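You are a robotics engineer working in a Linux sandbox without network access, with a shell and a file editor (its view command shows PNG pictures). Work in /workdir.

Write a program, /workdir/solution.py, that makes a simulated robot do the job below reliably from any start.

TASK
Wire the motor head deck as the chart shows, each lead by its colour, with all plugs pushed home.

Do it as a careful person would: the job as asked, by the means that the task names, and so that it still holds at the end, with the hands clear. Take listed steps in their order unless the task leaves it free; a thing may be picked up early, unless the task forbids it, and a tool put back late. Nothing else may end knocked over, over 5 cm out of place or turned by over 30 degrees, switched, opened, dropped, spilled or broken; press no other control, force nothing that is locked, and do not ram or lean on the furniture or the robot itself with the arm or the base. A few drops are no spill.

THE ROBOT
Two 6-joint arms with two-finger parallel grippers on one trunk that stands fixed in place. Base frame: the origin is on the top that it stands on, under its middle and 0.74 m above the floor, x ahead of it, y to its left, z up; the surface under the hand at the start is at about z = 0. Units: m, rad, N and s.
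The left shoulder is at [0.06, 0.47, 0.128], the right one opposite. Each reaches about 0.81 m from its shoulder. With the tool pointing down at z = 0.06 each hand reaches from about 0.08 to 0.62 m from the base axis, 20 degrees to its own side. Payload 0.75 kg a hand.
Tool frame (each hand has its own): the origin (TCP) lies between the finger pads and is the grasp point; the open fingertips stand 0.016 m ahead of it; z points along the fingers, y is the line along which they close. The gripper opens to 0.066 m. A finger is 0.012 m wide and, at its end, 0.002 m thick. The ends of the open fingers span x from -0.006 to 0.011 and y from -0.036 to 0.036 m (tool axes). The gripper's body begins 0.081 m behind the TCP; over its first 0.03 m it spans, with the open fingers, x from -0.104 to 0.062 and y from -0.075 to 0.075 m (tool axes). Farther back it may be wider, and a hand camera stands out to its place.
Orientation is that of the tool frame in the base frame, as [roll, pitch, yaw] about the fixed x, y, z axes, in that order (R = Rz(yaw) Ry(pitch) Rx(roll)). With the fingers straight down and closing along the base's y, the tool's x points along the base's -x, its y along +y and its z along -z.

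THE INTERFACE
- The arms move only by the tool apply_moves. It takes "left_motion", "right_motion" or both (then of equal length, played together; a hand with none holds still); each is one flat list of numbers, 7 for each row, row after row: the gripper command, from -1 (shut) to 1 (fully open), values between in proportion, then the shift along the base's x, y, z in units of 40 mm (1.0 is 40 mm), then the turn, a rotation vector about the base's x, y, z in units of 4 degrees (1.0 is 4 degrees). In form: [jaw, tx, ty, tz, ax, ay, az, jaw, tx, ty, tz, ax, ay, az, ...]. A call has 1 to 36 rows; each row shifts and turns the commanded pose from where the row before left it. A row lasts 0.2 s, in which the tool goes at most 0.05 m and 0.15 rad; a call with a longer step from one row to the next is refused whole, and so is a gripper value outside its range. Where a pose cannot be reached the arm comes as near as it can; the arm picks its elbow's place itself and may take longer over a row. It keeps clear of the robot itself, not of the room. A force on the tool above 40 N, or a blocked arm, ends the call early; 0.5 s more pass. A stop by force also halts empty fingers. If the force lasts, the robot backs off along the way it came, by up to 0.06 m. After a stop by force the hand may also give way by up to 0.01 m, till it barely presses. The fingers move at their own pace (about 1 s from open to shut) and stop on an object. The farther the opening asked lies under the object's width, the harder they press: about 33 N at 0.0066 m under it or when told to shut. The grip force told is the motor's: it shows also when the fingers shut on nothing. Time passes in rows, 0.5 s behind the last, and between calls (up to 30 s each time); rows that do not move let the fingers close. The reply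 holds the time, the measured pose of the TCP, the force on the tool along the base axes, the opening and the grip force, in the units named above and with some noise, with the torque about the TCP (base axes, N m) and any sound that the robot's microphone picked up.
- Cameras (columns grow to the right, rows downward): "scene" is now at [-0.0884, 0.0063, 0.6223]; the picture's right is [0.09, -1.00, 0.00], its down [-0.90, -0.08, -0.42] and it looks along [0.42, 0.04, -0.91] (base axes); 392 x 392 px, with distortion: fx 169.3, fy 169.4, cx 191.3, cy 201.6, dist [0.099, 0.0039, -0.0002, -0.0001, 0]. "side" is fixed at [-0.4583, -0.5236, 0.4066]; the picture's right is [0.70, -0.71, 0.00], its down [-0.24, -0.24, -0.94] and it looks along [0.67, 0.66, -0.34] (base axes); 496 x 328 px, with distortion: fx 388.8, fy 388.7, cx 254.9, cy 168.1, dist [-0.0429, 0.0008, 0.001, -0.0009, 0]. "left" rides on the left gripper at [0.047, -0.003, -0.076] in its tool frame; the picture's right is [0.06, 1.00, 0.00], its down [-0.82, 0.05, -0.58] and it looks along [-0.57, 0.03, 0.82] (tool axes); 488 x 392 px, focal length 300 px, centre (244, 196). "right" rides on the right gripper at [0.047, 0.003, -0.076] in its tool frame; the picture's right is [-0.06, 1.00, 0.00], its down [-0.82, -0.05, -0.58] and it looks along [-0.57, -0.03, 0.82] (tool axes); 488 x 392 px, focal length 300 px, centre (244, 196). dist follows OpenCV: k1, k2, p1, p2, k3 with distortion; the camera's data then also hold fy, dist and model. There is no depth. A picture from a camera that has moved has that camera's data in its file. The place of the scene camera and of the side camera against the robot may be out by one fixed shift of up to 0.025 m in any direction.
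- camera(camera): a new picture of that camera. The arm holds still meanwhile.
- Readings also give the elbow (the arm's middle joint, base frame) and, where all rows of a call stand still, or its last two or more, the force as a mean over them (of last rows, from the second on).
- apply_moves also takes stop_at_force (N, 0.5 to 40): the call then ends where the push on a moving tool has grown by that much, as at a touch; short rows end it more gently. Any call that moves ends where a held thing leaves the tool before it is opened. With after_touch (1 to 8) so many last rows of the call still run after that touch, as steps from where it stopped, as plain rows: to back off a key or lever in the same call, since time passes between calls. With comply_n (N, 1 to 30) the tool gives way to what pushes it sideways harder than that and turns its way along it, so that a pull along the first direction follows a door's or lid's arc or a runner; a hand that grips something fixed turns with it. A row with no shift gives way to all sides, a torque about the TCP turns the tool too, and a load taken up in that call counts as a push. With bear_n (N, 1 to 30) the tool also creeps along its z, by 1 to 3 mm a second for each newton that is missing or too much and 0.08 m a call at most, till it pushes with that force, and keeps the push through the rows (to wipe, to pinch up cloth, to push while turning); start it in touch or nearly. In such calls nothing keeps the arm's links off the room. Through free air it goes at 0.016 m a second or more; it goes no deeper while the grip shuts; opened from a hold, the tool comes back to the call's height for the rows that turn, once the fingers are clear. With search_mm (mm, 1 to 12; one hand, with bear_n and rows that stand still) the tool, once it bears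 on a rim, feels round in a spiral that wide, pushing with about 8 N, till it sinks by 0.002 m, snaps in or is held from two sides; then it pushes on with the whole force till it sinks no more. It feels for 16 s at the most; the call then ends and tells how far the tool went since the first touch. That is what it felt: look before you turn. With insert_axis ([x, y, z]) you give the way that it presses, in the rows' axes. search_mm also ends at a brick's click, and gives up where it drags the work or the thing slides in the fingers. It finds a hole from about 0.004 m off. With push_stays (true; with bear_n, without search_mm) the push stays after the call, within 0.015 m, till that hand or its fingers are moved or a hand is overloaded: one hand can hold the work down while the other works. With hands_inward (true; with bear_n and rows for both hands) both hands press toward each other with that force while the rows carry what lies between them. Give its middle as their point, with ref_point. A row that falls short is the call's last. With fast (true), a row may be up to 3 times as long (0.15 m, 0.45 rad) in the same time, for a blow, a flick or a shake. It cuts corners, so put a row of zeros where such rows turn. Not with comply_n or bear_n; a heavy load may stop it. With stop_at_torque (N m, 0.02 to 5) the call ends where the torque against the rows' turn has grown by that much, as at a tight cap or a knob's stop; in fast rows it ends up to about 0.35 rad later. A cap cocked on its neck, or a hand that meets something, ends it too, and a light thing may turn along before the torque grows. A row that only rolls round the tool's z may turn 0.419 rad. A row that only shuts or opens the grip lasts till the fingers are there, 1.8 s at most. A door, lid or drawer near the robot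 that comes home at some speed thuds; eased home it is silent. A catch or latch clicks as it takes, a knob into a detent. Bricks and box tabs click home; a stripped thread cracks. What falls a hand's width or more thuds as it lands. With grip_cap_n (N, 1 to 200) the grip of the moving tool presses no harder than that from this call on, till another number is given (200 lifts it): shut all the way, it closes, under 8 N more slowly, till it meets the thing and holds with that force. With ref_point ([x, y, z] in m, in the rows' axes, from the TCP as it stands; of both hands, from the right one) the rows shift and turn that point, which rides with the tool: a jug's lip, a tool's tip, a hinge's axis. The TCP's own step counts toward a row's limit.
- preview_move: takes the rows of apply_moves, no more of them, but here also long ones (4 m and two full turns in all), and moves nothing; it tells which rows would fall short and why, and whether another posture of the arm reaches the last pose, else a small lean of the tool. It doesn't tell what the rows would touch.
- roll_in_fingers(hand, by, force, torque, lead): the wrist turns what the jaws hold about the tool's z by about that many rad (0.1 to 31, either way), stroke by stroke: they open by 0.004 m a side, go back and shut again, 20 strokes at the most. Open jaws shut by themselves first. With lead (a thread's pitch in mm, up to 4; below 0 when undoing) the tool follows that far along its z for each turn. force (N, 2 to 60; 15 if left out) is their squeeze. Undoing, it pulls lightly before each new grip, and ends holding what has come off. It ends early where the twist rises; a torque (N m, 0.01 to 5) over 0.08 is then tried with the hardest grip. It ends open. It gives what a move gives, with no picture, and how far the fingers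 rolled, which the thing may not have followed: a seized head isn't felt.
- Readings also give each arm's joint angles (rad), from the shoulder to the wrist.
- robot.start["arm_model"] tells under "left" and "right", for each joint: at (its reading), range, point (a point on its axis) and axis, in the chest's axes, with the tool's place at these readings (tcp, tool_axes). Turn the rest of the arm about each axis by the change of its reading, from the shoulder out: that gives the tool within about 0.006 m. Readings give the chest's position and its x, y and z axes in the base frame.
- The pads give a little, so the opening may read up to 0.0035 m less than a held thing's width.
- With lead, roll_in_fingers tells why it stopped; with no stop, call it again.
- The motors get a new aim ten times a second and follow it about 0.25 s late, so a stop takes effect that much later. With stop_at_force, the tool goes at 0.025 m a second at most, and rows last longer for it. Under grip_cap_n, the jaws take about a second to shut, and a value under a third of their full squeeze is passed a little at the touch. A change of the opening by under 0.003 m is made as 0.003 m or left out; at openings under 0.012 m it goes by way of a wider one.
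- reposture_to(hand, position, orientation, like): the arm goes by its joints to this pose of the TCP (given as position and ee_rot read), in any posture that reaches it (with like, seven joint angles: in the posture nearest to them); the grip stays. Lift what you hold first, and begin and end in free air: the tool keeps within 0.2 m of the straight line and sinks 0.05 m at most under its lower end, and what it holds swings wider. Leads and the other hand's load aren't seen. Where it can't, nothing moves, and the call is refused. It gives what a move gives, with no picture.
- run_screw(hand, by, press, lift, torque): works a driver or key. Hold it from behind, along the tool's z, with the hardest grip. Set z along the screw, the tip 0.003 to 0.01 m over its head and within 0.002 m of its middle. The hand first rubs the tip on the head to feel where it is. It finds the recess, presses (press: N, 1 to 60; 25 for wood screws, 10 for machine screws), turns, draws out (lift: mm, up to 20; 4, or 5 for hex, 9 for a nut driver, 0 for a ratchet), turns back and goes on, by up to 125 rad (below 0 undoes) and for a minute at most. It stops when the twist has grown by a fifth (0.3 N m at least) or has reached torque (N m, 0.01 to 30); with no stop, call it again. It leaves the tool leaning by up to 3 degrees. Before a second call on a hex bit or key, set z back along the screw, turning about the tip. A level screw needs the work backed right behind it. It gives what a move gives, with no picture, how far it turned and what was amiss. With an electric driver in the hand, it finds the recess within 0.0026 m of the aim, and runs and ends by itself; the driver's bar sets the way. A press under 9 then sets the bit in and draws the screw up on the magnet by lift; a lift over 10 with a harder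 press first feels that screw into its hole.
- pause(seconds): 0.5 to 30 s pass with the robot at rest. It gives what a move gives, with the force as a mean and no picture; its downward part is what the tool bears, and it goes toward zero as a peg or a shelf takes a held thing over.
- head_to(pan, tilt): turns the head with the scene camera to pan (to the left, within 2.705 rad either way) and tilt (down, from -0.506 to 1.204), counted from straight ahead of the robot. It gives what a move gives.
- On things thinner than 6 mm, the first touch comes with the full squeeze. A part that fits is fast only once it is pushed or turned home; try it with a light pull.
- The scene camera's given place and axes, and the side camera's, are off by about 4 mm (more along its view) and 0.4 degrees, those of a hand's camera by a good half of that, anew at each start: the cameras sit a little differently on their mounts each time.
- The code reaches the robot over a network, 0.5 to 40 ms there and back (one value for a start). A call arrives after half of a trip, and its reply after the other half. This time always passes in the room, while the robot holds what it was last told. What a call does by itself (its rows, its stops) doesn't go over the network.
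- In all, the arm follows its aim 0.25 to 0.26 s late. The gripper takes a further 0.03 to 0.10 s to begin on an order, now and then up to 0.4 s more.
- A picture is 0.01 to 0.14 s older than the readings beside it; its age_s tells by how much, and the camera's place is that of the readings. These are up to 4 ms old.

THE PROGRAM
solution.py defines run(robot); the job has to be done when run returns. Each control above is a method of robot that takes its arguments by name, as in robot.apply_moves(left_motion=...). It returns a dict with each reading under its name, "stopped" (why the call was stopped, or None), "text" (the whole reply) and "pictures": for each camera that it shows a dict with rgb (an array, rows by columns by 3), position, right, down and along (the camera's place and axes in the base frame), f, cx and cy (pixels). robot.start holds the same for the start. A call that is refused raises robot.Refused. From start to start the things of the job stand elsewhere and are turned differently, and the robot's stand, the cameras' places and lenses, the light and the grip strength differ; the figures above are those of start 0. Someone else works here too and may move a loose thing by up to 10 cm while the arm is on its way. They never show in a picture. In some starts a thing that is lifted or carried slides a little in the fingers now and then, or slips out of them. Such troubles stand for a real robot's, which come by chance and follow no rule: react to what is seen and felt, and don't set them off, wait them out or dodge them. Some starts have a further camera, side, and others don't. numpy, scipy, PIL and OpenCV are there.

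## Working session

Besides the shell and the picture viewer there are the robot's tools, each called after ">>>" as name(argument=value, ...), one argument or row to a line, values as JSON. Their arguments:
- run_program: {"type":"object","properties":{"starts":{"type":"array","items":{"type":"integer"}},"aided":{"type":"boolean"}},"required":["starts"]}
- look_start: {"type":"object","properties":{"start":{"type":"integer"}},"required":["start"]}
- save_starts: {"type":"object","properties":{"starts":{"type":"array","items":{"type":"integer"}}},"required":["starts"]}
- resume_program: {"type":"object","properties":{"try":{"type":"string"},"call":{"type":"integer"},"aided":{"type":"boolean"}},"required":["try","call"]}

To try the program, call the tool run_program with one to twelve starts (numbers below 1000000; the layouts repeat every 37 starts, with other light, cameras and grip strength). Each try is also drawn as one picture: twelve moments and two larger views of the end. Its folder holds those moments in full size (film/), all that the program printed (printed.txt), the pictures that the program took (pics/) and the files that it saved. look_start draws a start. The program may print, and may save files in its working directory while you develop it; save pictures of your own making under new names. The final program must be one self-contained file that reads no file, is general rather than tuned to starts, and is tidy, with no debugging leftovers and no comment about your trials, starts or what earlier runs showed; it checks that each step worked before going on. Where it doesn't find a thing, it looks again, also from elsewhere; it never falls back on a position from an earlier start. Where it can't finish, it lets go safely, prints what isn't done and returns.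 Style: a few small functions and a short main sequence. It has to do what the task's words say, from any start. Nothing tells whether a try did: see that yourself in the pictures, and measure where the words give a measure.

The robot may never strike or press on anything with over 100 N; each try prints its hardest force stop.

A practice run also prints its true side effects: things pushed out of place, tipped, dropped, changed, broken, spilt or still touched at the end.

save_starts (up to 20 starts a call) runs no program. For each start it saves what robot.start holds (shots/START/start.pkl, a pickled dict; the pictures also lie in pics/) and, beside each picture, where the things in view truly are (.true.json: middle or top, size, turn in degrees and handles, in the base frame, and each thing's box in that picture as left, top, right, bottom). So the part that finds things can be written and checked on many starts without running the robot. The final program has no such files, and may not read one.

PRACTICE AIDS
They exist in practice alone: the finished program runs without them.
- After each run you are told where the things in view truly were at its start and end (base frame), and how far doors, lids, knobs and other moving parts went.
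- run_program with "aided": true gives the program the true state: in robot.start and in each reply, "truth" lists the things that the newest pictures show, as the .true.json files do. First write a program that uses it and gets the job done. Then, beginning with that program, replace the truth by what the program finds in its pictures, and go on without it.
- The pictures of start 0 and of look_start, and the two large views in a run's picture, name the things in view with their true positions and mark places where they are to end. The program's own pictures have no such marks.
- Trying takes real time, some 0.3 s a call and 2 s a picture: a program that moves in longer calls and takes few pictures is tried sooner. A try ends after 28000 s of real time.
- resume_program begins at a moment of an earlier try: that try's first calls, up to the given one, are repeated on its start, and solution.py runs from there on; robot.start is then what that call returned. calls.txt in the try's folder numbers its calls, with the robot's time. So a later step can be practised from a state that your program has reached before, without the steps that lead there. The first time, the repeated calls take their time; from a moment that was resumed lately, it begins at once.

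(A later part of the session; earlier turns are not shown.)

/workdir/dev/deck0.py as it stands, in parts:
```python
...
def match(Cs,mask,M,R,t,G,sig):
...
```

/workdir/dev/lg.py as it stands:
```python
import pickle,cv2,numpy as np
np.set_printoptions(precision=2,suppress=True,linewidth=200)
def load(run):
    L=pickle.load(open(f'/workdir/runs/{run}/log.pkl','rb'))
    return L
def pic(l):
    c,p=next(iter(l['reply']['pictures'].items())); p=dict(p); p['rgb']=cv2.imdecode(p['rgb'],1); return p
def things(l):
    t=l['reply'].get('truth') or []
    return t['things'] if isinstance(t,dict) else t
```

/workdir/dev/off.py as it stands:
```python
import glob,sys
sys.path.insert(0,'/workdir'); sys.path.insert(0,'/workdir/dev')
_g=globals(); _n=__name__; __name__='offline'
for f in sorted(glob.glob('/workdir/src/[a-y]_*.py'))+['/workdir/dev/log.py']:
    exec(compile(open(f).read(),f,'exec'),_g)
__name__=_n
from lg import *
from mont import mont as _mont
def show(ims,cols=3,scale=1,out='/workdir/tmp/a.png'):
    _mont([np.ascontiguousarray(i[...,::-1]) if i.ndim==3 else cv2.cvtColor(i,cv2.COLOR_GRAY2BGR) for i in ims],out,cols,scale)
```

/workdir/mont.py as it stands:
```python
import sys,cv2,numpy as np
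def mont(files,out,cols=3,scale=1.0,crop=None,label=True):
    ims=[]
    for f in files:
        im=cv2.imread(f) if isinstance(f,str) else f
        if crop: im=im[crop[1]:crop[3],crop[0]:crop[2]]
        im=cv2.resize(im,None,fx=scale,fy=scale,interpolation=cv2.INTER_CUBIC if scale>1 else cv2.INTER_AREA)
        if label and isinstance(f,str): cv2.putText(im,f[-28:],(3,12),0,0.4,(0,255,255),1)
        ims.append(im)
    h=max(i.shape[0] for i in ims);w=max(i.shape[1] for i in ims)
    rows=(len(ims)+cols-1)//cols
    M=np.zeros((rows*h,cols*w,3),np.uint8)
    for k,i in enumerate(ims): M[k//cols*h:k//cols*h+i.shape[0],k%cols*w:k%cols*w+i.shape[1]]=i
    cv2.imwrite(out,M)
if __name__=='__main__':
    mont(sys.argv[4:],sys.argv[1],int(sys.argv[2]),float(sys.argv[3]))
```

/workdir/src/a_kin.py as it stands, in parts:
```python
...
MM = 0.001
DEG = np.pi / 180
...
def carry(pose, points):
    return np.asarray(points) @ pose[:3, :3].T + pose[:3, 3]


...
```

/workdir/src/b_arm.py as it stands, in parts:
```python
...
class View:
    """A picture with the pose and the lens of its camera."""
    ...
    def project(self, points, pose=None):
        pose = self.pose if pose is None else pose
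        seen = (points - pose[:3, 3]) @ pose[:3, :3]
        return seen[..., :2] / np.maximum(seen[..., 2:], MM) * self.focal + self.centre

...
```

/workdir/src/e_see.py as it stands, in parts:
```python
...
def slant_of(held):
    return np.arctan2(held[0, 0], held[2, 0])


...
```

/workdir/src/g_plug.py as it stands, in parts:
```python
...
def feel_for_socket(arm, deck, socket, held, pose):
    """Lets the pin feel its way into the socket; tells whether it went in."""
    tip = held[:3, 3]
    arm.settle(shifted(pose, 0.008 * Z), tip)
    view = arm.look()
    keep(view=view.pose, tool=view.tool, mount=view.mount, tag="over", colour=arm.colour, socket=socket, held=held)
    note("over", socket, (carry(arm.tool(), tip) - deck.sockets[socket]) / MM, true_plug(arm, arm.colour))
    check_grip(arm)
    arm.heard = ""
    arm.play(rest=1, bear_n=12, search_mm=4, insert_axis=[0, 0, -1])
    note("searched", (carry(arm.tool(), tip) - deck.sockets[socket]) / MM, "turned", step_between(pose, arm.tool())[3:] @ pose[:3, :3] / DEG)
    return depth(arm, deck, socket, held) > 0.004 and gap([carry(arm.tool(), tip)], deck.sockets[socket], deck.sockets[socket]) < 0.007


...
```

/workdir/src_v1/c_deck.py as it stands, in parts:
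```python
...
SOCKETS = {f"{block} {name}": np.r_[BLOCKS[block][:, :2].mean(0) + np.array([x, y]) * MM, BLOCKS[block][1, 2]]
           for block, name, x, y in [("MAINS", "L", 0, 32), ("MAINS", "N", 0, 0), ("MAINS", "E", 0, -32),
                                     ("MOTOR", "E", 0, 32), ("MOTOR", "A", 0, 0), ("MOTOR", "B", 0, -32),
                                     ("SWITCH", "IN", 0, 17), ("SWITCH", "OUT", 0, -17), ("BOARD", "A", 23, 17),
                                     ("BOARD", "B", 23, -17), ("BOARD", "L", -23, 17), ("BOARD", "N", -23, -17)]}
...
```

View /workdir/tmp/a.png

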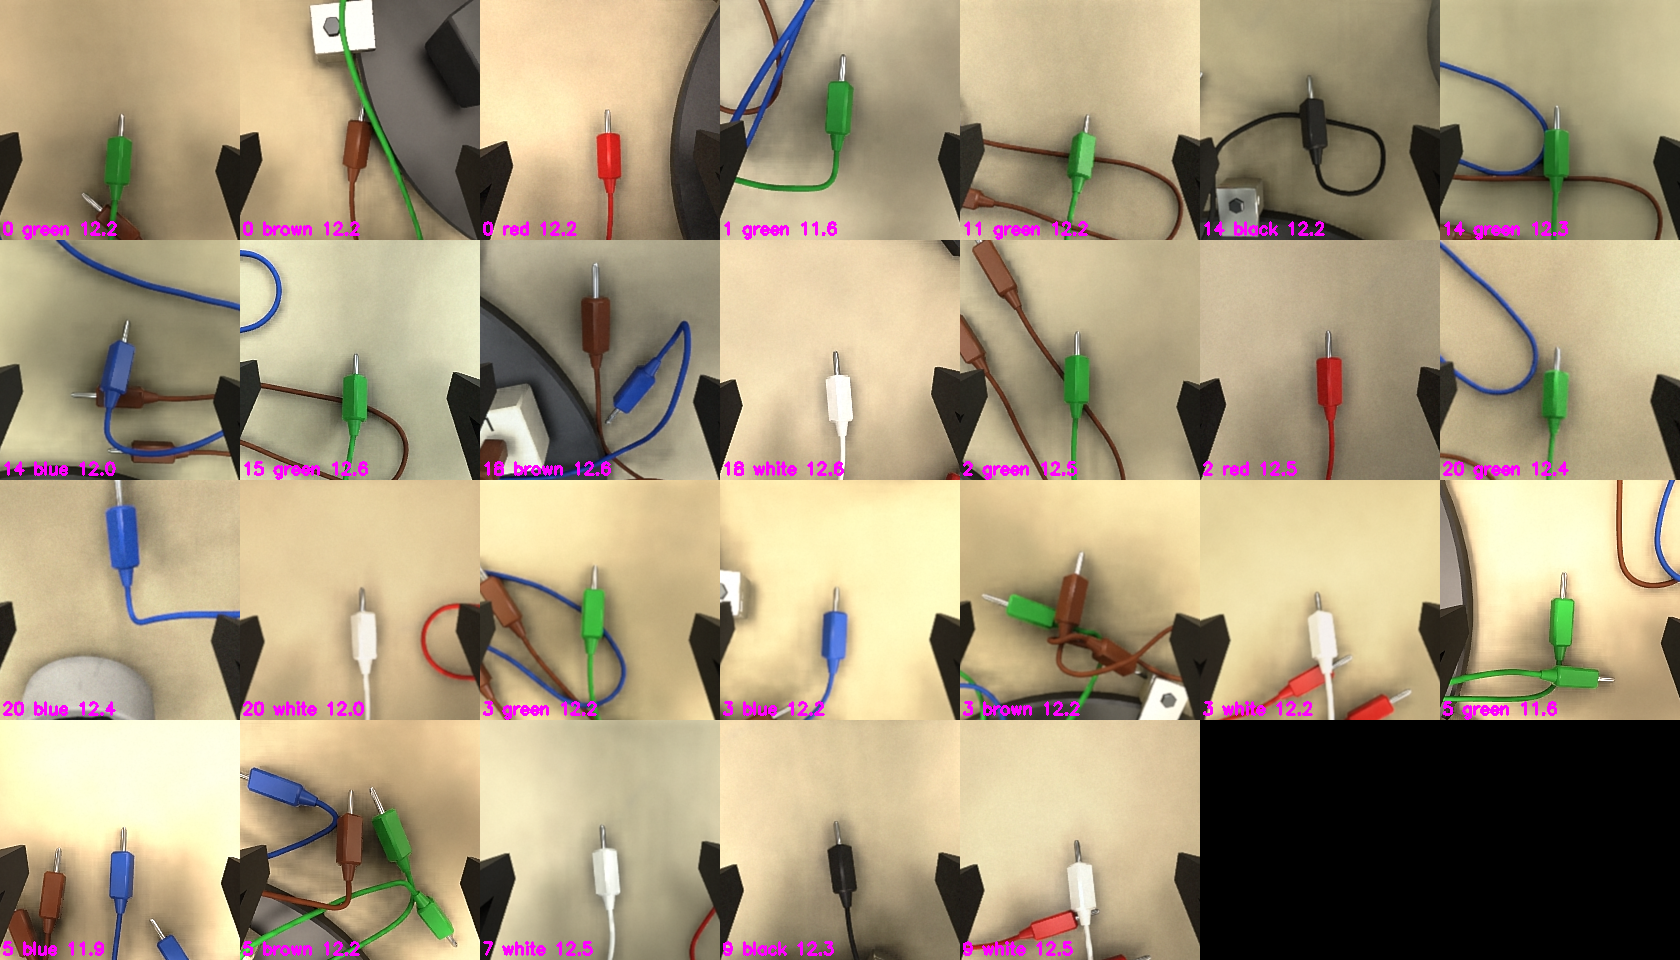

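```bash
cd /workdir/dev && cat > t21.py <<'EOF'
from off import *
import re
for r in sorted(glob.glob('/workdir/runs/'+sys.argv[1])):
    name=r.split('/')[-1]; L=load(name); out=[]; cur=None
    for i,l in enumerate(L):
        if l.get('tag')=='hover': cur=[l['colour'][:3]]; out.append(cur)
        if l.get('call')=='apply_moves' and cur:
            hand='left' if 'left_motion' in l['args'] else 'right'; m=l['args'][hand+'_motion']
            if m[0]==-1:
                w=l['reply'][hand+'_gripper_width']/MM
                if len(cur)==1 or abs(w-cur[-1])>0.5: cur.append(round(w,1))
    print(name,' | '.join(' '.join(map(str,c)) for c in out if len(c)>1))
EOF
python3 t21.py '020*' | cut -c1-600; cat ../runs/020*/notes.txt | grep TROUBLE | cut -d' ' -f3- | sed 's/^.*TROUBLE//; s/\(brown\|black\|blue\|green\|red\|white\) plug/X plug/' | sort | uniq -c | sort -rn
```

```text
020_start0 bla 9.7 10.4 9.7 | gre 9.7 10.4 9.7 | gre 12.2 | gre 12.2 | gre 12.2 | gre 12.2 | blu 9.7 10.4 9.7 | blu 9.7 10.4 9.7 10.4 9.7 10.4 9.7 10.4 9.7 10.4 9.7 | blu 9.7 10.4 9.7 | blu 9.7 10.4 9.7 | bro 10.1 10.8 9.7 10.4 9.7 10.4 9.7 10.4 9.7 | bro 12.2 | bro 12.2 | bro 12.2 | bro 12.2 | whi 9.7 10.4 9.7 | whi 10.1 | red 9.7 10.4 9.7 | red 12.2 | red 12.2 | red 12.2 | red 12.2
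020_start1 bla 9.9 10.6 9.9 | bla 9.9 10.6 9.9 | gre 9.9 10.6 9.9 10.6 9.9 10.6 9.9 | gre 9.9 10.6 9.9 | gre 11.6 | gre 11.6 | gre 11.6 | blu 9.9 10.6 9.9 | bro 9.9 10.6 9.9 | bro 9.9 10.6 9.9 | whi 9.9 10.6 9.9 10.6 9.9 | whi 9.9 10.6 9.9 10.6 9.9 10.6 9.9 10.6 9.9 | whi 9.9 10.6 9.6 | whi 9.9 10.6 9.9 | whi 9.9 10.6 9.9 10.6 9.9 10.6 9.9 10.6 9.9 10.6 9.9 10.6 9.9 10.6 9.9 | red 9.9 10.6 9.9 10.6 9.9 10.6 9.9
020_start11 bla 10.1 10.8 10.1 | gre 10.1 10.8 10.1 10.8 10.1 | gre 12.2 | gre 12.6 | gre 11.5 | gre 11.2 | blu 10.1 10.8 10.1 | blu 10.1 | bro 10.1 10.8 10.1 | bro 10.1 | whi 10.1 10.8 10.1 | whi 10.1 10.8 10.1 | red 10.1
020_start14 bla 9.9 10.6 9.9 | bla 9.9 10.6 9.9 | bla 9.9 | bla 12.2 | gre 9.9 10.6 9.9 | gre 12.3 | gre 12.3 | gre 12.3 | gre 12.3 | blu 9.9 10.6 9.9 | blu 12.0 | blu 9.9 10.8 9.9 | blu 9.9 | blu 9.9 | bro 9.9 10.6 9.9 | red 9.9 10.6 9.9 | red 9.9 10.6 9.9
020_start15 bla 9.9 10.5 9.9 | bla 9.9 10.5 9.9 | gre 9.9 10.5 9.9 10.5 9.9 | gre 12.6 | gre 12.6 | gre 12.6 | gre 12.6 | blu 9.9 10.5 9.9 | blu 9.9 10.5 9.9 10.5 9.9 0.0 | bro 9.9 10.5 9.9 | bro 9.9 10.5 9.9 | whi 9.9 10.5 9.9 | whi 9.9 10.5 9.9 | red 9.9 10.5 9.9 | red 9.9 10.5 9.9
020_start18 bla 9.9 10.5 9.9 10.5 9.9 | gre 9.9 10.5 9.9 10.5 9.9 10.5 9.9 | gre 9.9 10.5 9.9 | blu 9.9 10.5 9.9 | blu 9.9 10.5 9.9 | blu 9.9 10.5 9.9 | bro 9.9 10.5 9.9 | bro 12.6 | bro 12.6 | bro 12.6 | bro 12.6 | whi 9.9 10.5 9.9 | whi 12.6 | whi 9.9 10.5 9.9 | whi 9.9 10.5 9.9 | red 9.9 10.5 9.9 | red 9.9 10.5 9.9
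020_start2 bla 9.9 10.6 9.9 | bla 9.9 10.6 9.9 | gre 9.9 10.6 9.9 | gre 12.5 | gre 12.2 | gre 12.2 | gre 12.2 | blu 9.9 10.6 9.9 | blu 9.9 10.6 9.9 | bro 9.9 10.6 9.9 | bro 9.9 10.6 9.9 10.6 9.9 | whi 9.9 10.6 9.9 | whi 9.9 10.6 9.9 | red 9.9 10.6 9.9 | red 12.5 | red 12.5 | red 12.5 | red 12.5
020_start20 bla 9.8 10.4 9.8 | bla 9.8 10.4 9.8 | bla 9.8 10.4 9.8 | gre 9.8 10.4 9.8 | gre 12.4 | gre 12.4 | gre 12.4 | gre 12.4 | blu 10.0 10.6 9.8 10.4 9.8 | blu 9.8 10.4 9.8 10.4 9.8 | blu 12.4 | blu 12.4 | blu 12.4 | bro 9.8 10.4 9.8 | whi 9.8 10.4 9.8 | whi 12.0 | whi 12.4 | whi 12.4 | whi 12.4 | red 9.8 10.4 9.8 | red 9.8 10.4 9.8
020_start3 bla 9.8 10.8 9.8 | bla 9.8 10.8 9.8 | gre 9.8 10.6 9.8 | gre 12.2 | gre 9.8 10.6 9.8 | blu 9.8 10.6 9.8 | blu 12.2 | blu 12.2 | blu 12.2 | blu 12.2 | bro 10.3 11.5 10.3 | bro 10.1 10.8 9.8 | bro 9.8 10.8 9.8 | bro 12.2 | whi 9.8 10.6 9.8 | whi 12.2 | whi 12.5 | whi 12.2 | whi 12.2 | red 9.8 10.6 9.8
020_start5 bla 9.9 10.5 9.9 | bla 9.9 10.5 9.9 10.5 9.9 | gre 9.9 10.5 9.9 | gre 9.9 10.5 9.9 | gre 11.6 | gre 9.9 10.5 9.9 | gre 12.2 | blu 9.9 10.5 9.9 | blu 11.9 | blu 9.9 10.5 9.9 | blu 12.2 | blu 12.2 | bro 9.9 10.5 9.9 | bro 12.2 | bro 11.6 | bro 11.9 | bro 10.2 | whi 9.9 10.5 9.9 10.5 9.9 10.5 9.9 | whi 9.9 10.5 9.9 | red 9.9 10.5 9.9 10.5 9.9 10.5 9.9 | red 9.9 10.5 9.9
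020_start7 bla 9.9 10.7 9.9 10.7 9.9 | gre 9.9 10.7 9.9 | gre 10.1 10.7 9.9 10.7 9.9 | blu 9.9 10.7 9.9 | blu 9.9 | bro 9.6 10.4 | whi 9.9 10.7 9.9 | whi 12.5 | whi 12.2 | whi 12.2 | whi 12.2 | red 9.9 10.7 9.9 | red 9.9 10.7 9.9
020_start9 bla 10.0 10.7 10.0 | bla 12.3 | bla 10.0 | gre 10.0 10.7 10.0 | gre 10.0 10.7 10.0 | bro 10.0 10.7 10.0 | bro 10.0 10.7 10.0 | whi 10.0 10.7 10.0 | whi 12.5 | whi 12.5 | whi 12.5 | whi 12.5 | red 10.0 10.7 10.0 | red 10.0 10.7 10.0
     80  the fingers did not get the X plug alone
     53  no loose X plug was found within reach
     21  the plug was not made out in the fingers
     15  the fingers met something beside the X plug
      7  the X plug is not where it was
      4  the plug would not turn in the fingers as needed
      2  the plug did not go into MOTOR E
      2  the plug did not go into MOTOR B
      2  the plug did not go into BOARD L
      1  the plug did not go into BOARD N
      1  the plug did not go into BOARD A
      1  the left arm was stopped on its way
```

```bash
cd /workdir/dev && cat > t22.py <<'EOF'
# pictures just before a given trouble (first per colour)
from off import *
import re
ims=[]
pat,tag=sys.argv[2],sys.argv[3]
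for r in sorted(glob.glob('/workdir/runs/'+sys.argv[1])):
    name=r.split('/')[-1]; L=load(name); idx=[i for i,l in enumerate(L) if 'call' in l]; seen=set(); prev=0; col=''
    for line in open(r+'/notes.txt'):
        m=re.match(r'\s*([\d.]+) #(\d+) (.*)',line)
        if not m: continue
        n=int(m[2]); t=m[3]
        if t.startswith(('survey','=====')): col=t.split()[1]
        if t.startswith(('HOME','TROUBLE')):
            if pat in t and col not in seen:
                seen.add(col)
                c=[i for i in range(idx[prev],idx[min(n,len(idx)-1)]) if L[i].get('tag')==tag]
                if c:
                    i=c[int(sys.argv[4])]; im=pic(L[i-1])['rgb'].copy()
                    if tag!='survey': im=im[0:260,114:374].copy()
                    cv2.putText(im,'%s %s #%d'%(name[9:],col,n),(2,im.shape[0]-6),0,0.6,(255,0,255),2); ims.append(im)
            prev=n
print(len(ims)); show(ims,4 if tag=='survey' else 6,0.85 if tag=='survey' else 1)
EOF
python3 t22.py '020*' 'no loose' survey 0
```

```text
14
```

View /workdir/tmp/a.png

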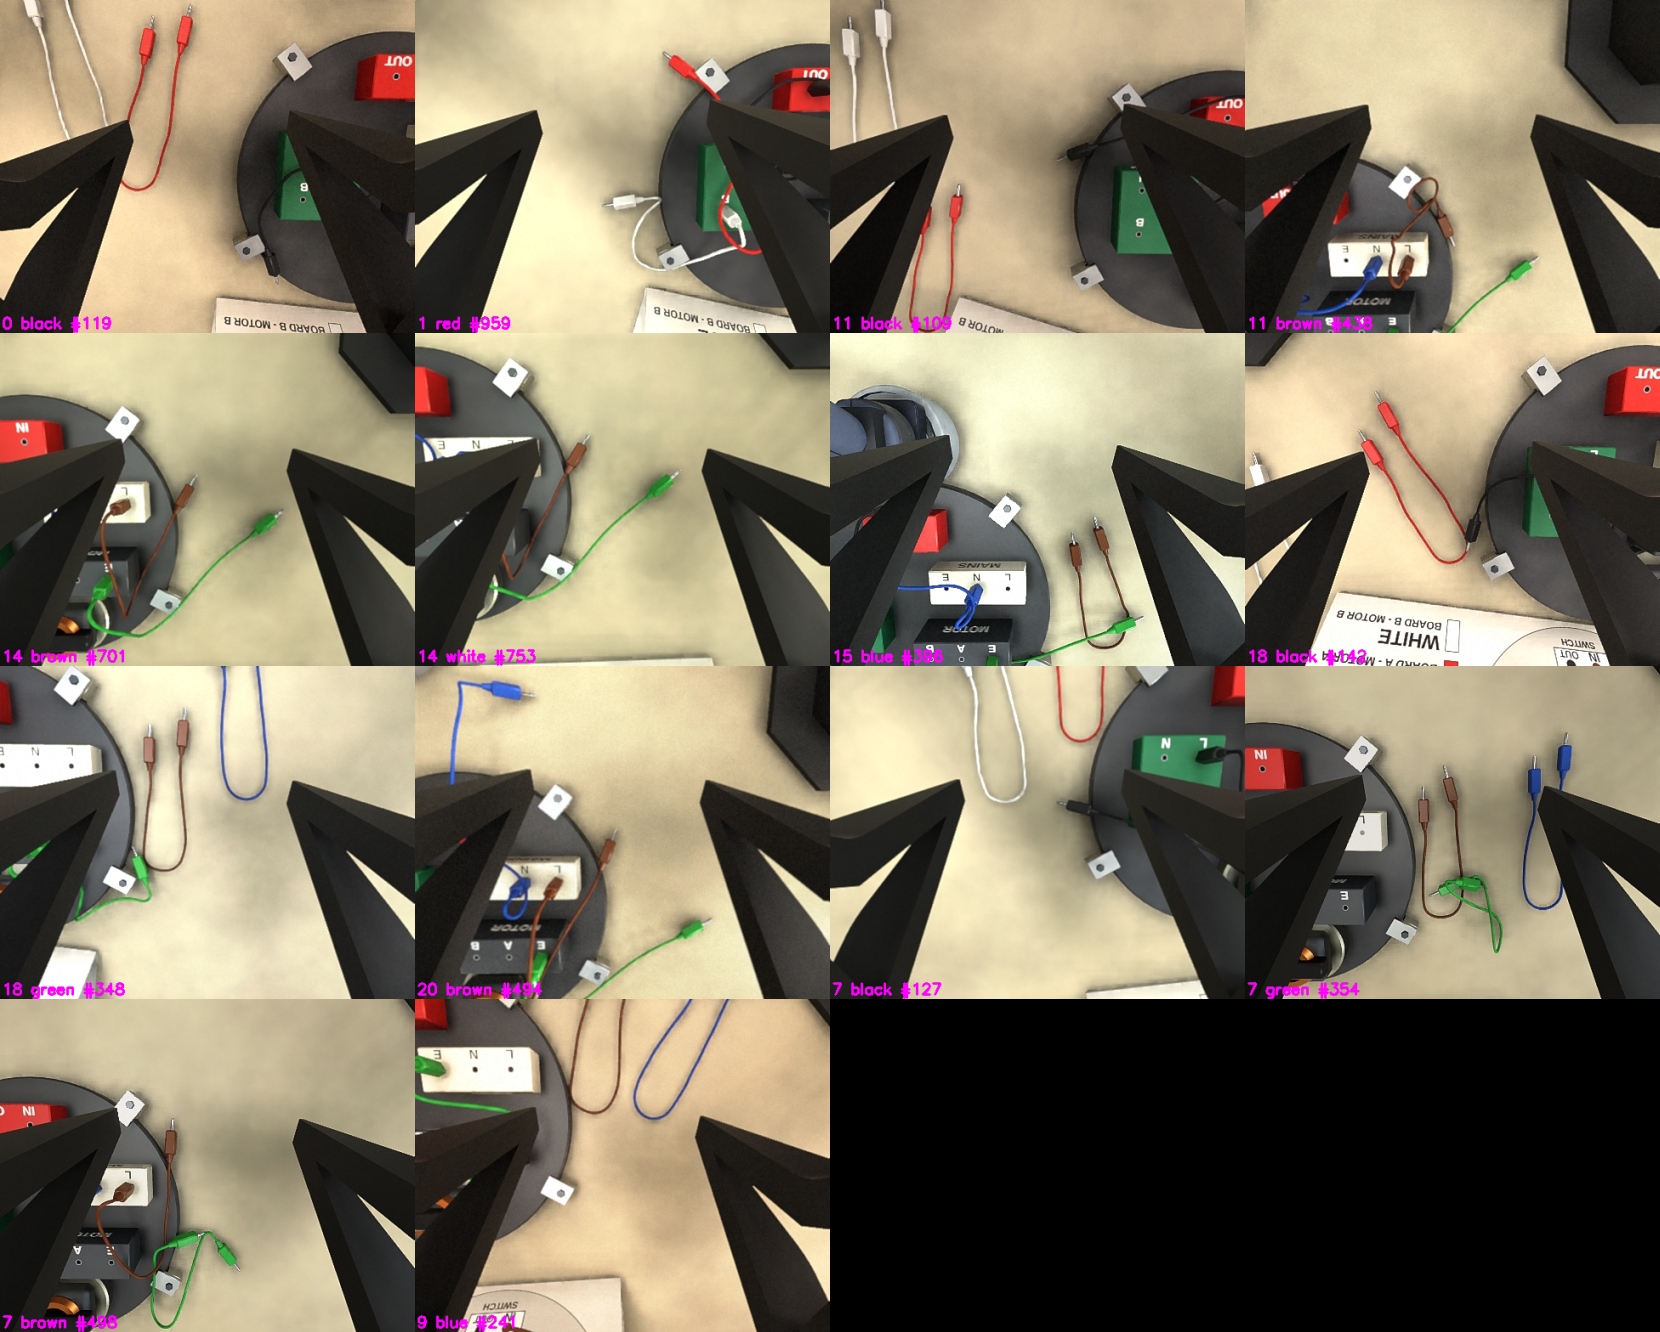

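```bash
cd /workdir/dev && python3 t22.py '020*' 'made out' pivoted -1 && cp ../tmp/a.png ../tmp/b.png && python3 t22.py '020*' 'met some' hover -1; cat ../runs/020*/notes.txt | grep -B1 'met some' | grep down; cat ../runs/020*/notes.txt | grep -B3 'made out' | grep held | cut -c1-120 | head -50
```

```text
13
5
 146.2 #95 down [ 2.35 -6.02  5.56] lean 22
 156.3 #110 down [ 0.24 -1.43  9.53] lean 22
 473.5 #361 down [ 1.38 -0.35  8.26] lean 30
 481.7 #375 down [1.67 0.55 7.4 ] lean 30
 491.8 #390 down [-1.1  -0.13  8.94] lean 30
 502.3 #405 down [-1.11 -0.64  5.19] lean 30
 841.8 #650 down [-1.72  5.46 10.05] lean -10
 855.5 #663 down [-0.2   1.   10.04] lean 0
 870.0 #677 down [-2.38  3.8   9.34] lean -10
 883.0 #689 down [-0.47  5.2   7.36] lean -10
1088.7 #852 down [-3.51  2.42  7.83] lean 15
 906.8 #665 down [0.51 3.29 8.76] lean 22
 920.4 #679 down [1.17 2.27 9.  ] lean 22
 935.6 #694 down [-0.15  1.75  8.52] lean 22
 947.9 #706 down [0.06 0.48 8.75] lean 22
 584.8 #453 held 2.2 slant 69 slid [-4.53 -1.27 -6.48] true slant 92 dz -6.3
 596.2 #458 held 2.5 slant 18 slid [-6.7  -0.94  2.73] true slant 92 dz 1.1
 607.2 #463 held 2.5 slant 18 slid [-6.7  -0.94  2.73] true slant 92 dz -0.0
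 412.5 #291 held 2.5 slant 48 slid [-1.61  0.35  2.83] true slant 28 dz 4.1
 415.0 #295 held 3.2 slant 28 slid [-1.05  0.34 -2.72] true slant 27 dz -1.3
 417.4 #299 held 3.2 slant 28 slid [-1.05  0.34 -2.72] true slant 28 dz -1.9
 499.6 #379 held 2.6 slant 73 slid [-5.74  0.67 -6.85] true slant 96 dz -5.8
 502.2 #383 held 2.8 slant 28 slid [-1.43 -0.48  2.39] true slant 95 dz -3.7
 506.5 #387 held 2.8 slant 26 slid [ 0.85 -0.49  1.3 ] true slant 95 dz -6.8
 368.6 #219 held 2.0 slant 16 slid [-2.39  3.06 -2.73] true slant 24 dz -5.9
 379.6 #224 held 2.0 slant 16 slid [-2.39  3.06 -2.73] true slant 24 dz -4.8
 381.8 #228 held 2.0 slant 18 slid [-1.38  3.63 -4.21] true slant 24 dz -6.7
 645.2 #483 held 2.1 slant 22 slid [-2.98  0.11  0.36] true slant 22 dz -0.3
 649.3 #487 held 2.4 slant 23 slid [-2.    0.08 -0.71] true slant 22 dz -1.5
 651.6 #491 held 2.7 slant 22 slid [-2.08  0.08 -0.43] true slant 22 dz -2.1
 756.2 #572 held 2.2 slant 30 slid [0.87 0.28 1.96] true slant 26 dz 0.9
 760.4 #576 held 3.0 slant 26 slid [ 1.78  0.03 -0.61] true slant 26 dz -1.7
 762.8 #580 held 3.0 slant 26 slid [ 1.78  0.03 -0.61] true slant 26 dz -1.6
 546.0 #399 held 2.9 slant 25 slid [-2.32  0.95 -0.97] true slant 25 dz -0.8
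 558.8 #404 held 3.2 slant 25 slid [-2.32  0.95 -0.97] true slant 25 dz -0.1
 561.2 #408 held 3.2 slant 25 slid [-2.32  0.95 -0.97] true slant 25 dz -0.5
 780.4 #535 held 1.7 slant 61 slid [ 4.57 -1.21 -0.38] true slant 38 dz -2.6
 793.1 #540 held 1.9 slant 28 slid [-3.43  0.64  3.27] true slant 38 dz 1.2
 806.0 #545 held 1.9 slant 28 slid [-3.43  0.64  3.27] true slant 38 dz 0.3
 972.2 #695 held 3.0 slant 50 slid [-9.57 -0.57  3.2 ] None
 974.7 #699 held 3.0 slant 50 slid [-9.57 -0.57  3.2 ] None
 979.0 #703 held 3.0 slant 50 slid [-9.57 -0.57  3.2 ] None
 398.3 #247 held 1.9 slant 16 slid [-1.7  -0.11  1.15] true slant 15 dz -2.4
 409.9 #252 held 1.9 slant 16 slid [-1.7  -0.11  1.15] true slant 15 dz -3.1
 422.0 #257 held 2.4 slant 19 slid [-0.26  0.67 -0.58] true slant 16 dz -3.9
 616.1 #411 held 2.4 slant 22 slid [-3.58  0.13 -2.21] true slant 22 dz -2.0
 620.5 #415 held 2.4 slant 22 slid [-3.58  0.13 -2.21] true slant 21 dz -2.9
 622.9 #419 held 2.4 slant 22 slid [-3.58  0.13 -2.21] true slant 22 dz -3.0
 652.0 #443 held 2.7 slant 33 slid [ 0.41 -0.18 -4.47] true slant 32 dz -2.6
 654.4 #447 held 2.7 slant 33 slid [ 0.41 -0.18 -4.47] true slant 31 dz -1.7
 656.7 #451 held 2.7 slant 33 slid [ 0.41 -0.18 -4.47] true slant 31 dz -1.9
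 692.0 #479 held 2.1 slant 41 slid [-11.52  -0.17  -3.52] true slant 42 dz 0.7
 694.4 #483 held 2.2 slant 42 slid [-11.33  -0.16  -4.23] true slant 42 dz 0.0
 696.9 #487 held 2.5 slant 42 slid [-11.33  -0.16  -4.23] true slant 42 dz -0.7
 253.9 #181 held 1.9 slant 28 slid [-0.04 -0.04 -2.58] true slant 26 dz -2.9
 256.2 #185 held 1.9 slant 28 slid [-0.04 -0.04 -2.58] true slant 26 dz -2.6
 258.6 #189 held 1.9 slant 28 slid [-0.04 -0.04 -2.58] true slant 26 dz -2.8
 292.0 #214 held 1.9 slant 25 slid [-0.04 -0.07 -2.31] true slant 25 dz -1.0
 294.4 #218 held 1.9 slant 25 slid [-0.04 -0.07 -2.31] true slant 25 dz -0.6
 296.9 #222 held 1.9 slant 25 slid [-0.04 -0.07 -2.31] true slant 25 dz -0.1
 338.5 #265 held 2.5 slant 34 slid [-0.9   0.   -0.28] true slant 33 dz -2.4
 340.9 #269 held 2.5 slant 34 slid [-0.9   0.   -0.28] true slant 33 dz -2.1
 343.3 #273 held 2.5 slant 34 slid [-0.9   0.   -0.28] true slant 33 dz -1.8
 385.0 #313 held 1.8 slant 21 slid [-1.08 -0.04 -1.06] true slant 21 dz -1.5
 387.3 #317 held 1.8 slant 21 slid [-1.08 -0.04 -1.06] true slant 21 dz -1.3
```

View /workdir/tmp/b.png

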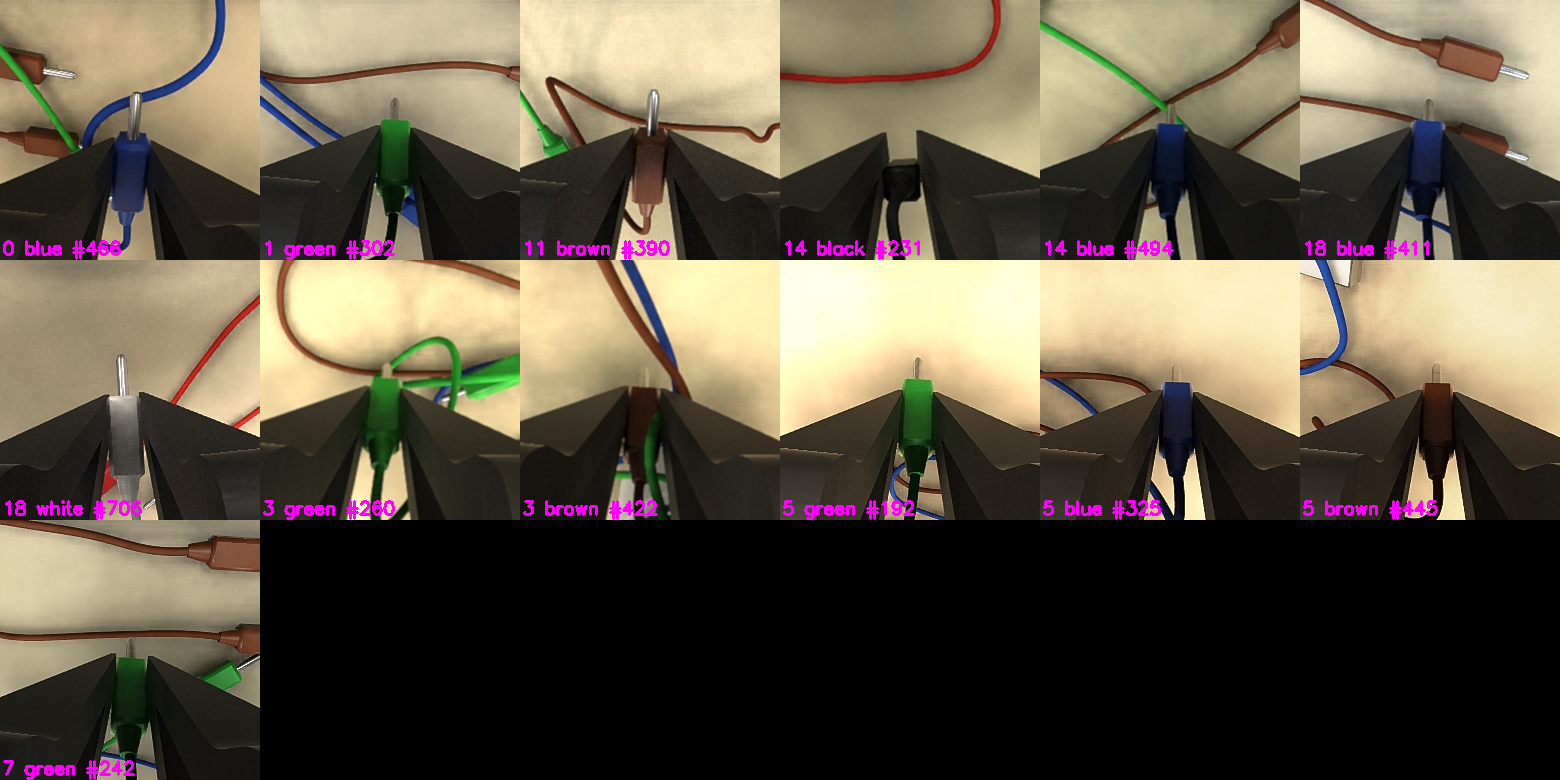

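View /workdir/tmp/a.png

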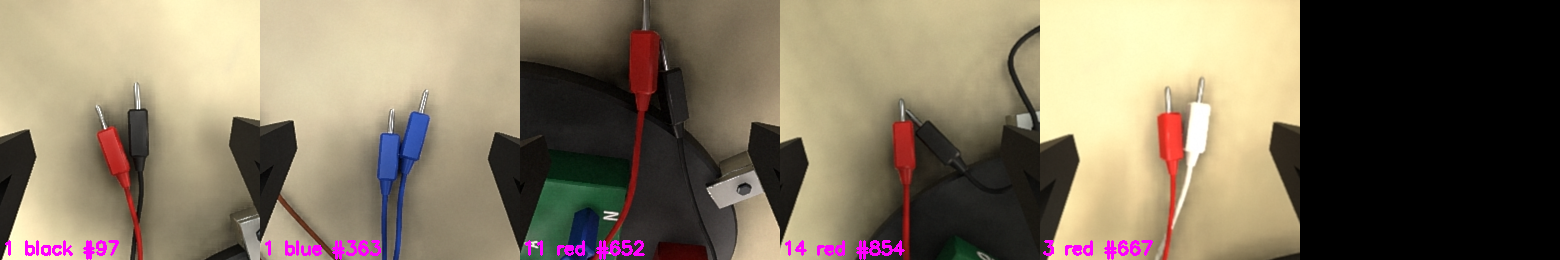

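```bash
cd /workdir/dev && cat ../runs/020*/notes.txt | grep -c ' HOME'; cat ../runs/020*/notes.txt | grep -c ' FAILED'; cat > t23.py <<'EOF'
from off import *
import re
ims=[]
for r in sorted(glob.glob('/workdir/runs/'+sys.argv[1])):
    name=r.split('/')[-1]; L=load(name); deck=[l['deck'] for l in L if 'deck' in l][0]
    lines=[l for l in open(r+'/notes.txt')]
    fails=[k for k,l in enumerate(lines) if ' FAILED' in l]; k=0
    for i,l in enumerate(L):
        if l.get('tag')=='over': o=i
        if l.get('tag')=='failed':
            j=fails[k]; k+=1; a=max(q for q in range(j) if ' over ' in lines[q])
            tr=re.search(r'array\(\[(.*?)\]\), (.*?), (.*?)\)',lines[a]); S=carry(deck,SOCKETS[l['socket']])/MM
            e='' if not tr else '%s tilt %s'%((np.array(eval('['+tr[1]+']'))-S).round(),tr[3])
            print(len(ims),name[9:],l['colour'],l['socket'],'sl%.0f'%(slant_of(l['held'])/DEG),e,'|',' ; '.join(re.sub(r'\s+',' ',q.split(' ',1)[1] if 0 else q[12:].strip())[:62] for q in lines[a+1:j] if 'searched' in q),'| pushes',sum('push' in q for q in lines[a:j]),[re.sub(r'\s+',' ',q.split(']',1)[1].strip()) for q in lines[a:j] if ' push' in q][-1:])
            v=View(pic(L[o-1])); v.pose=L[o]['view']; im=v.rgb.copy()
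            p=v.project(S*MM); cv2.circle(im,tuple(p.round().astype(int)),9,(255,0,255),1)
            im=im[20:220,144:344].copy(); cv2.putText(im,'%d'%len(ims),(2,194),0,0.7,(255,0,255),2); ims.append(im)
show(ims,8,1)
EOF
python3 t23.py '020*'
```

```text
93
58
0 0 black BOARD L sl23 [-7. -1. 35.] tilt 1 | earched [ 6.69 7.62 -0.7 ] turned [ 2.48 -1.62 -1.35] | pushes 0 []
1 0 blue BOARD N sl23 [-13.   0.  33.] tilt 1 | searched [ 0.85 -6.51 -9.12] turned [ 0.45 -0.85 -0.38] | pushes 1 ['[ 5.81 -7.04 -25.48] [-1.3 -3.8 18.5]']
2 0 blue BOARD N sl21 [-14.   3.  28.] tilt 0 | searched [ 1.01 -1.74 -4.83] turned [ 0.72 -1.59 0.3 ] | pushes 2 ['[ 4.89 -4.04 -20.66] [ 2.1 -6.8 27.8]']
3 0 brown MAINS L sl21 [-8. -2. 33.] tilt 1 | searched [ 3.4 -2.99 -3.59] turned [ 1.08 -0.43 -1.21] | pushes 0 []
4 0 brown MAINS L sl20 [-8. -1. 33.] tilt 1 | searched [ 5.17 -7.38 -3.93] turned [ 0.56 -0.86 -0.89] | pushes 0 []
5 0 red BOARD A sl26 [-10.  -0.  32.] tilt 1 | searched [ -0.38 0.16 -10.53] turned [1.91 0.48 1.3 ] | pushes 5 ['[ -0.99 -1.16 -18.29] [ 3.8 2.1 34.5]']
6 0 red BOARD A sl21 [-11.  -2.  34.] tilt 0 | searched [ 1.39 1.43 -9.96] turned [-1.52 -3.07 0.62] | pushes 3 ['[ 1.51 1.4 -11.63] [-2.5 -0.8 38.1]']
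7 0 red BOARD A sl18 [-11.  -1.  32.] tilt 1 | searched [ 1.58 2.1 -11.09] turned [-0.58 -2.5 0.29] | pushes 4 ['[ 1.86 1.63 -12.75] [ 1.3 1.8 38. ]']
8 1 black SWITCH OUT sl29 [ 1.  4. 33.] tilt 1 | searched [ 0.55 8.39 -1.27] turned [-1.65 -3.07 0.11] | pushes 0 []
9 1 green MOTOR E sl31 [ 2. -1. 32.] tilt 1 | searched [ 7.95 -2.09 -4.91] turned [1.44 0.15 0.58] | pushes 0 []
10 1 white MOTOR B sl43  | searched [ 3.82 6.51 -0.63] turned [-0.78 -3.17 0.68] | pushes 0 []
11 1 white MOTOR B sl42  | searched [ 4.3 6.83 -1.06] turned [-0.72 -2.66 1.47] | pushes 0 []
12 1 white MOTOR B sl44  | searched [ 0.24 5.89 -0.27] turned [-0.61 -2.01 0.41] | pushes 0 []
13 1 white MOTOR B sl40  | searched [0.76 5.54 0.19] turned [-0.66 -3.46 0.31] | pushes 0 []
14 1 white MOTOR B sl36  | searched [ 0.36 2.79 -0.3 ] turned [-0.67 -1.47 -0.37] | pushes 0 []
15 1 white MOTOR B sl38  | searched [ 0.8 3.02 -1.59] turned [-0.65 -2.79 0.39] | pushes 0 []
16 1 red BOARD A sl28 [ 2.  3. 33.] tilt 1 | searched [-0.52 5.32 -0.23] turned [-1.6 -2.26 0.93] | pushes 0 []
17 11 black BOARD L sl25 [ 2. -2. 31.] tilt 2 | earched [ 3.82 5.07 -0.68] turned [ 0.28 -0.75 -1.69] | pushes 0 []
18 11 green MOTOR E sl27 [ 1. -2. 34.] tilt 0 | searched [ 7.71 -5.49 -5.37] turned [ 1.54 -2.33 -0.64] | pushes 0 []
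19 11 brown MAINS L sl24 [ 2. -2. 32.] tilt 1 | searched [ 2.44 -3.05 -5.63] turned [ 0.85 -1.15 -0.41] | pushes 3 ['[ 4.12 -1.25 -20.54] [ 5.5 -0.1 16.2]']
20 11 red BOARD A sl31 [ 3. -3. 31.] tilt 1 | searched [ 5.41 -0.07 -0.64] turned [ 1.52 -1.22 0.82] | pushes 0 []
21 14 black BOARD L sl22 [ 2. -5. 33.] tilt 0 | earched [ 7.59 5.1 -0.95] turned [ 2.14 -1.34 -0.29] | pushes 0 []
22 14 black BOARD L sl25 [ 1. -4. 33.] tilt 1 | searched [ 5.64 7.24 -2.47] turned [ 2.14 -1.59 -0.86] | pushes 0 []
23 14 black BOARD L sl16 [ 0. -3. 34.] tilt 1 | searched [ 3.17 7.21 -1.87] turned [ 1.47 -1.94 -1.92] | pushes 0 []
24 14 black BOARD L sl29 [ 1. -4. 33.] tilt 3 | searched [ 3.02 7.16 -3.56] turned [ 1.23 -2.6 0.66] | pushes 0 []
25 14 black BOARD L sl34 [ 0. -5. 33.] tilt 1 | searched [ 5.62 3.94 -8.47] turned [ 1.53 -3.11 -1.12] | pushes 4 ['[ 5.14 -0.07 -18.46] [ 1. -0.8 31.9]']
26 14 red MOTOR A sl27 [-0. -5. 32.] tilt 1 | searched [-2.45 2.97 -1.66] turned [-0.78 -2.66 0.76] | pushes 0 []
27 14 red MOTOR A sl32 [-0. -1. 34.] tilt 1 | searched [ 0.56 9.52 -0.56] turned [-0.9 -3.59 0.81] | pushes 0 []
28 15 green MOTOR E sl23 [ 1.  0. 32.] tilt 1 | searched [ 1.92 -4.18 -3.2 ] turned [ 1.96 -0.43 -1.28] | pushes 0 []
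29 15 blue BOARD N sl27 [ 1. -1. 32.] tilt 1 | searched [ 1.05 -8.9 -2.15] turned [ 1.74 -2.05 0.03] | pushes 0 []
30 15 blue BOARD N sl26 [ 1.  1. 31.] tilt 8 | searched [ 0.39 -1.02 -8.91] turned [ 0.71 -1.58 -0.34] | pushes 3 ['[ 0.01 -1.57 -13.11] [ 1. -0.5 35.9]']
31 15 white MOTOR B sl21  | searched [ 4.55 7.86 -0.13] turned [-1.73 -2.89 1.37] | pushes 0 []
32 18 black BOARD L sl22 [ 7.  3. 33.] tilt 1 | earched [ 3.08 1.03 -3.91] turned [ 0.91 -1.41 -1.96] | pushes 0 []
33 18 green MOTOR E sl29 [ 3.  3. 32.] tilt 1 | searched [ 4.8 -6.92 -1.76] turned [ 2.74 -2.74 0.34] | pushes 0 []
34 18 green MOTOR E sl32 [ 1.  3. 31.] tilt 1 | searched [ 1.59 -2.02 -1.39] turned [ 0.99 -2.09 -0.35] | pushes 0 []
35 18 green MOTOR E sl25 [ 3.  5. 32.] tilt 1 | searched [ 2.79 2.46 -2.45] turned [ 0.4 -1.47 -0.27] | pushes 0 []
36 18 blue BOARD N sl28 [ 8.  4. 29.] tilt 1 | searched [-1.92 -2.73 -9.69] turned [-0.64 -0.96 1.21] | pushes 4 ['[ -1.91 -2.48 -11.75] [ 0.4 -0.9 35.9]']
37 18 blue BOARD N sl25 [ 9.  5. 32.] tilt 1 | searched [ -6.52 0.88 -12.32] turned [ 2.3 -2.81 1.93] | pushes 1 ['[ -9.6 4.9 -26.37] [-3. 3.7 16.8]']
38 18 white BOARD B sl27  | searched [ 4.56 8.06 -2.65] turned [-2.02 -1.33 1.39] | pushes 0 []
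39 18 red BOARD A sl23 [ 7.  4. 35.] tilt 2 | searched [ 4.18 6.37 -2.58] turned [-1. -1.38 1.08] | pushes 0 []
40 2 black SWITCH OUT sl22 [ 3. -0. 33.] tilt 0 | searched [ 2.79 8.84 -0.61] turned [-1.76 -2.02 0.49] | pushes 0 []
41 2 brown SWITCH IN sl22 [ 4.  2. 32.] tilt 2 | searched [-0.17 -7.63 -5.46] turned [ 1.87 -2.74 1.35] | pushes 0 []
42 20 black BOARD L sl27 [ 3. -5. 33.] tilt 1 | earched [ 5.8 5.78 -0.95] turned [ 2.39 -1.83 0.42] | pushes 0 []
43 20 black BOARD L sl29 [ 4. -1. 34.] tilt 0 | earched [ 4.89 10.31 -0.89] turned [ 2.47 -1.63 -0.29] | pushes 0 []
44 20 black BOARD L sl30 [ 4. -3. 32.] tilt 1 | searched [ 3.4 3.86 -1.54] turned [ 0.82 -1.06 0.84] | pushes 0 []
45 20 blue MAINS N sl26 [ 4. -4. 34.] tilt 0 | searched [ 4.5 -0.72 -5.41] turned [1.48 0. 0.42] | pushes 1 ['[ 5.07 -1.05 -7.38] [-8.9 11.5 36. ]']
46 20 blue BOARD N sl31 [ 2. -4. 33.] tilt 1 | searched [ 2.8 -5.99 -1.75] turned [-0.15 -1.9 -1.16] | pushes 0 []
47 20 blue BOARD N sl33 [ 1. -5. 33.] tilt 1 | searched [ 2.27 -7.1 -0.94] turned [ 0.7 -2.74 -0.28] | pushes 0 []
48 20 blue BOARD N sl34 [ 2. -2. 31.] tilt 1 | searched [-1.82 -3. -1.75] turned [ 1.73 -2.18 1.2 ] | pushes 0 []
49 3 black BOARD L sl26 [ 1.  1. 36.] tilt 1 | earched [ 6.98 5.74 -2.32] turned [ 2.28 0.45 -0.63] | pushes 0 []
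50 3 green MOTOR E sl25 [-3. -2. 34.] tilt 0 | searched [ 4.81 -4.3 -1.34] turned [ 0.64 -1.81 -1.53] | pushes 0 []
51 3 green MOTOR E sl26 [-5. -3. 31.] tilt 3 | searched [ 1.59 -7.29 -0.43] turned [ 2.07 -1.49 -1.14] | pushes 0 []
52 3 green MOTOR E sl30 [-4. -3. 34.] tilt 0 | searched [ 0.91 -0.53 -2.1 ] turned [ 0.64 -0.6 -0.86] | pushes 0 []
53 5 red BOARD A sl34 [-1.  0. 32.] tilt 1 | searched [ 4.79 7.04 -1.29] turned [-1.01 -2.94 0.11] | pushes 0 []
54 7 black BOARD L sl23 [ 4.  2. 32.] tilt 1 | earched [ 4.26 6.83 -1.26] turned [-1.78 -0.1 2.15] | pushes 0 []
55 7 green MOTOR E sl24 [ 4.  2. 32.] tilt 0 | searched [ 8.69 -4.89 -7.53] turned [ 0.54 -1.24 -0.45] | pushes 0 []
56 7 green MOTOR E sl26 [ 3.  3. 34.] tilt 0 | searched [ 3.04 -6.76 -6.43] turned [ 0.97 -0.91 0.23] | pushes 0 []
57 9 green MOTOR E sl26 [-1. -2. 34.] tilt 0 | searched [ 1.81 -5.4 -1.19] turned [ 0.79 -1.74 -1.67] | pushes 0 []
```

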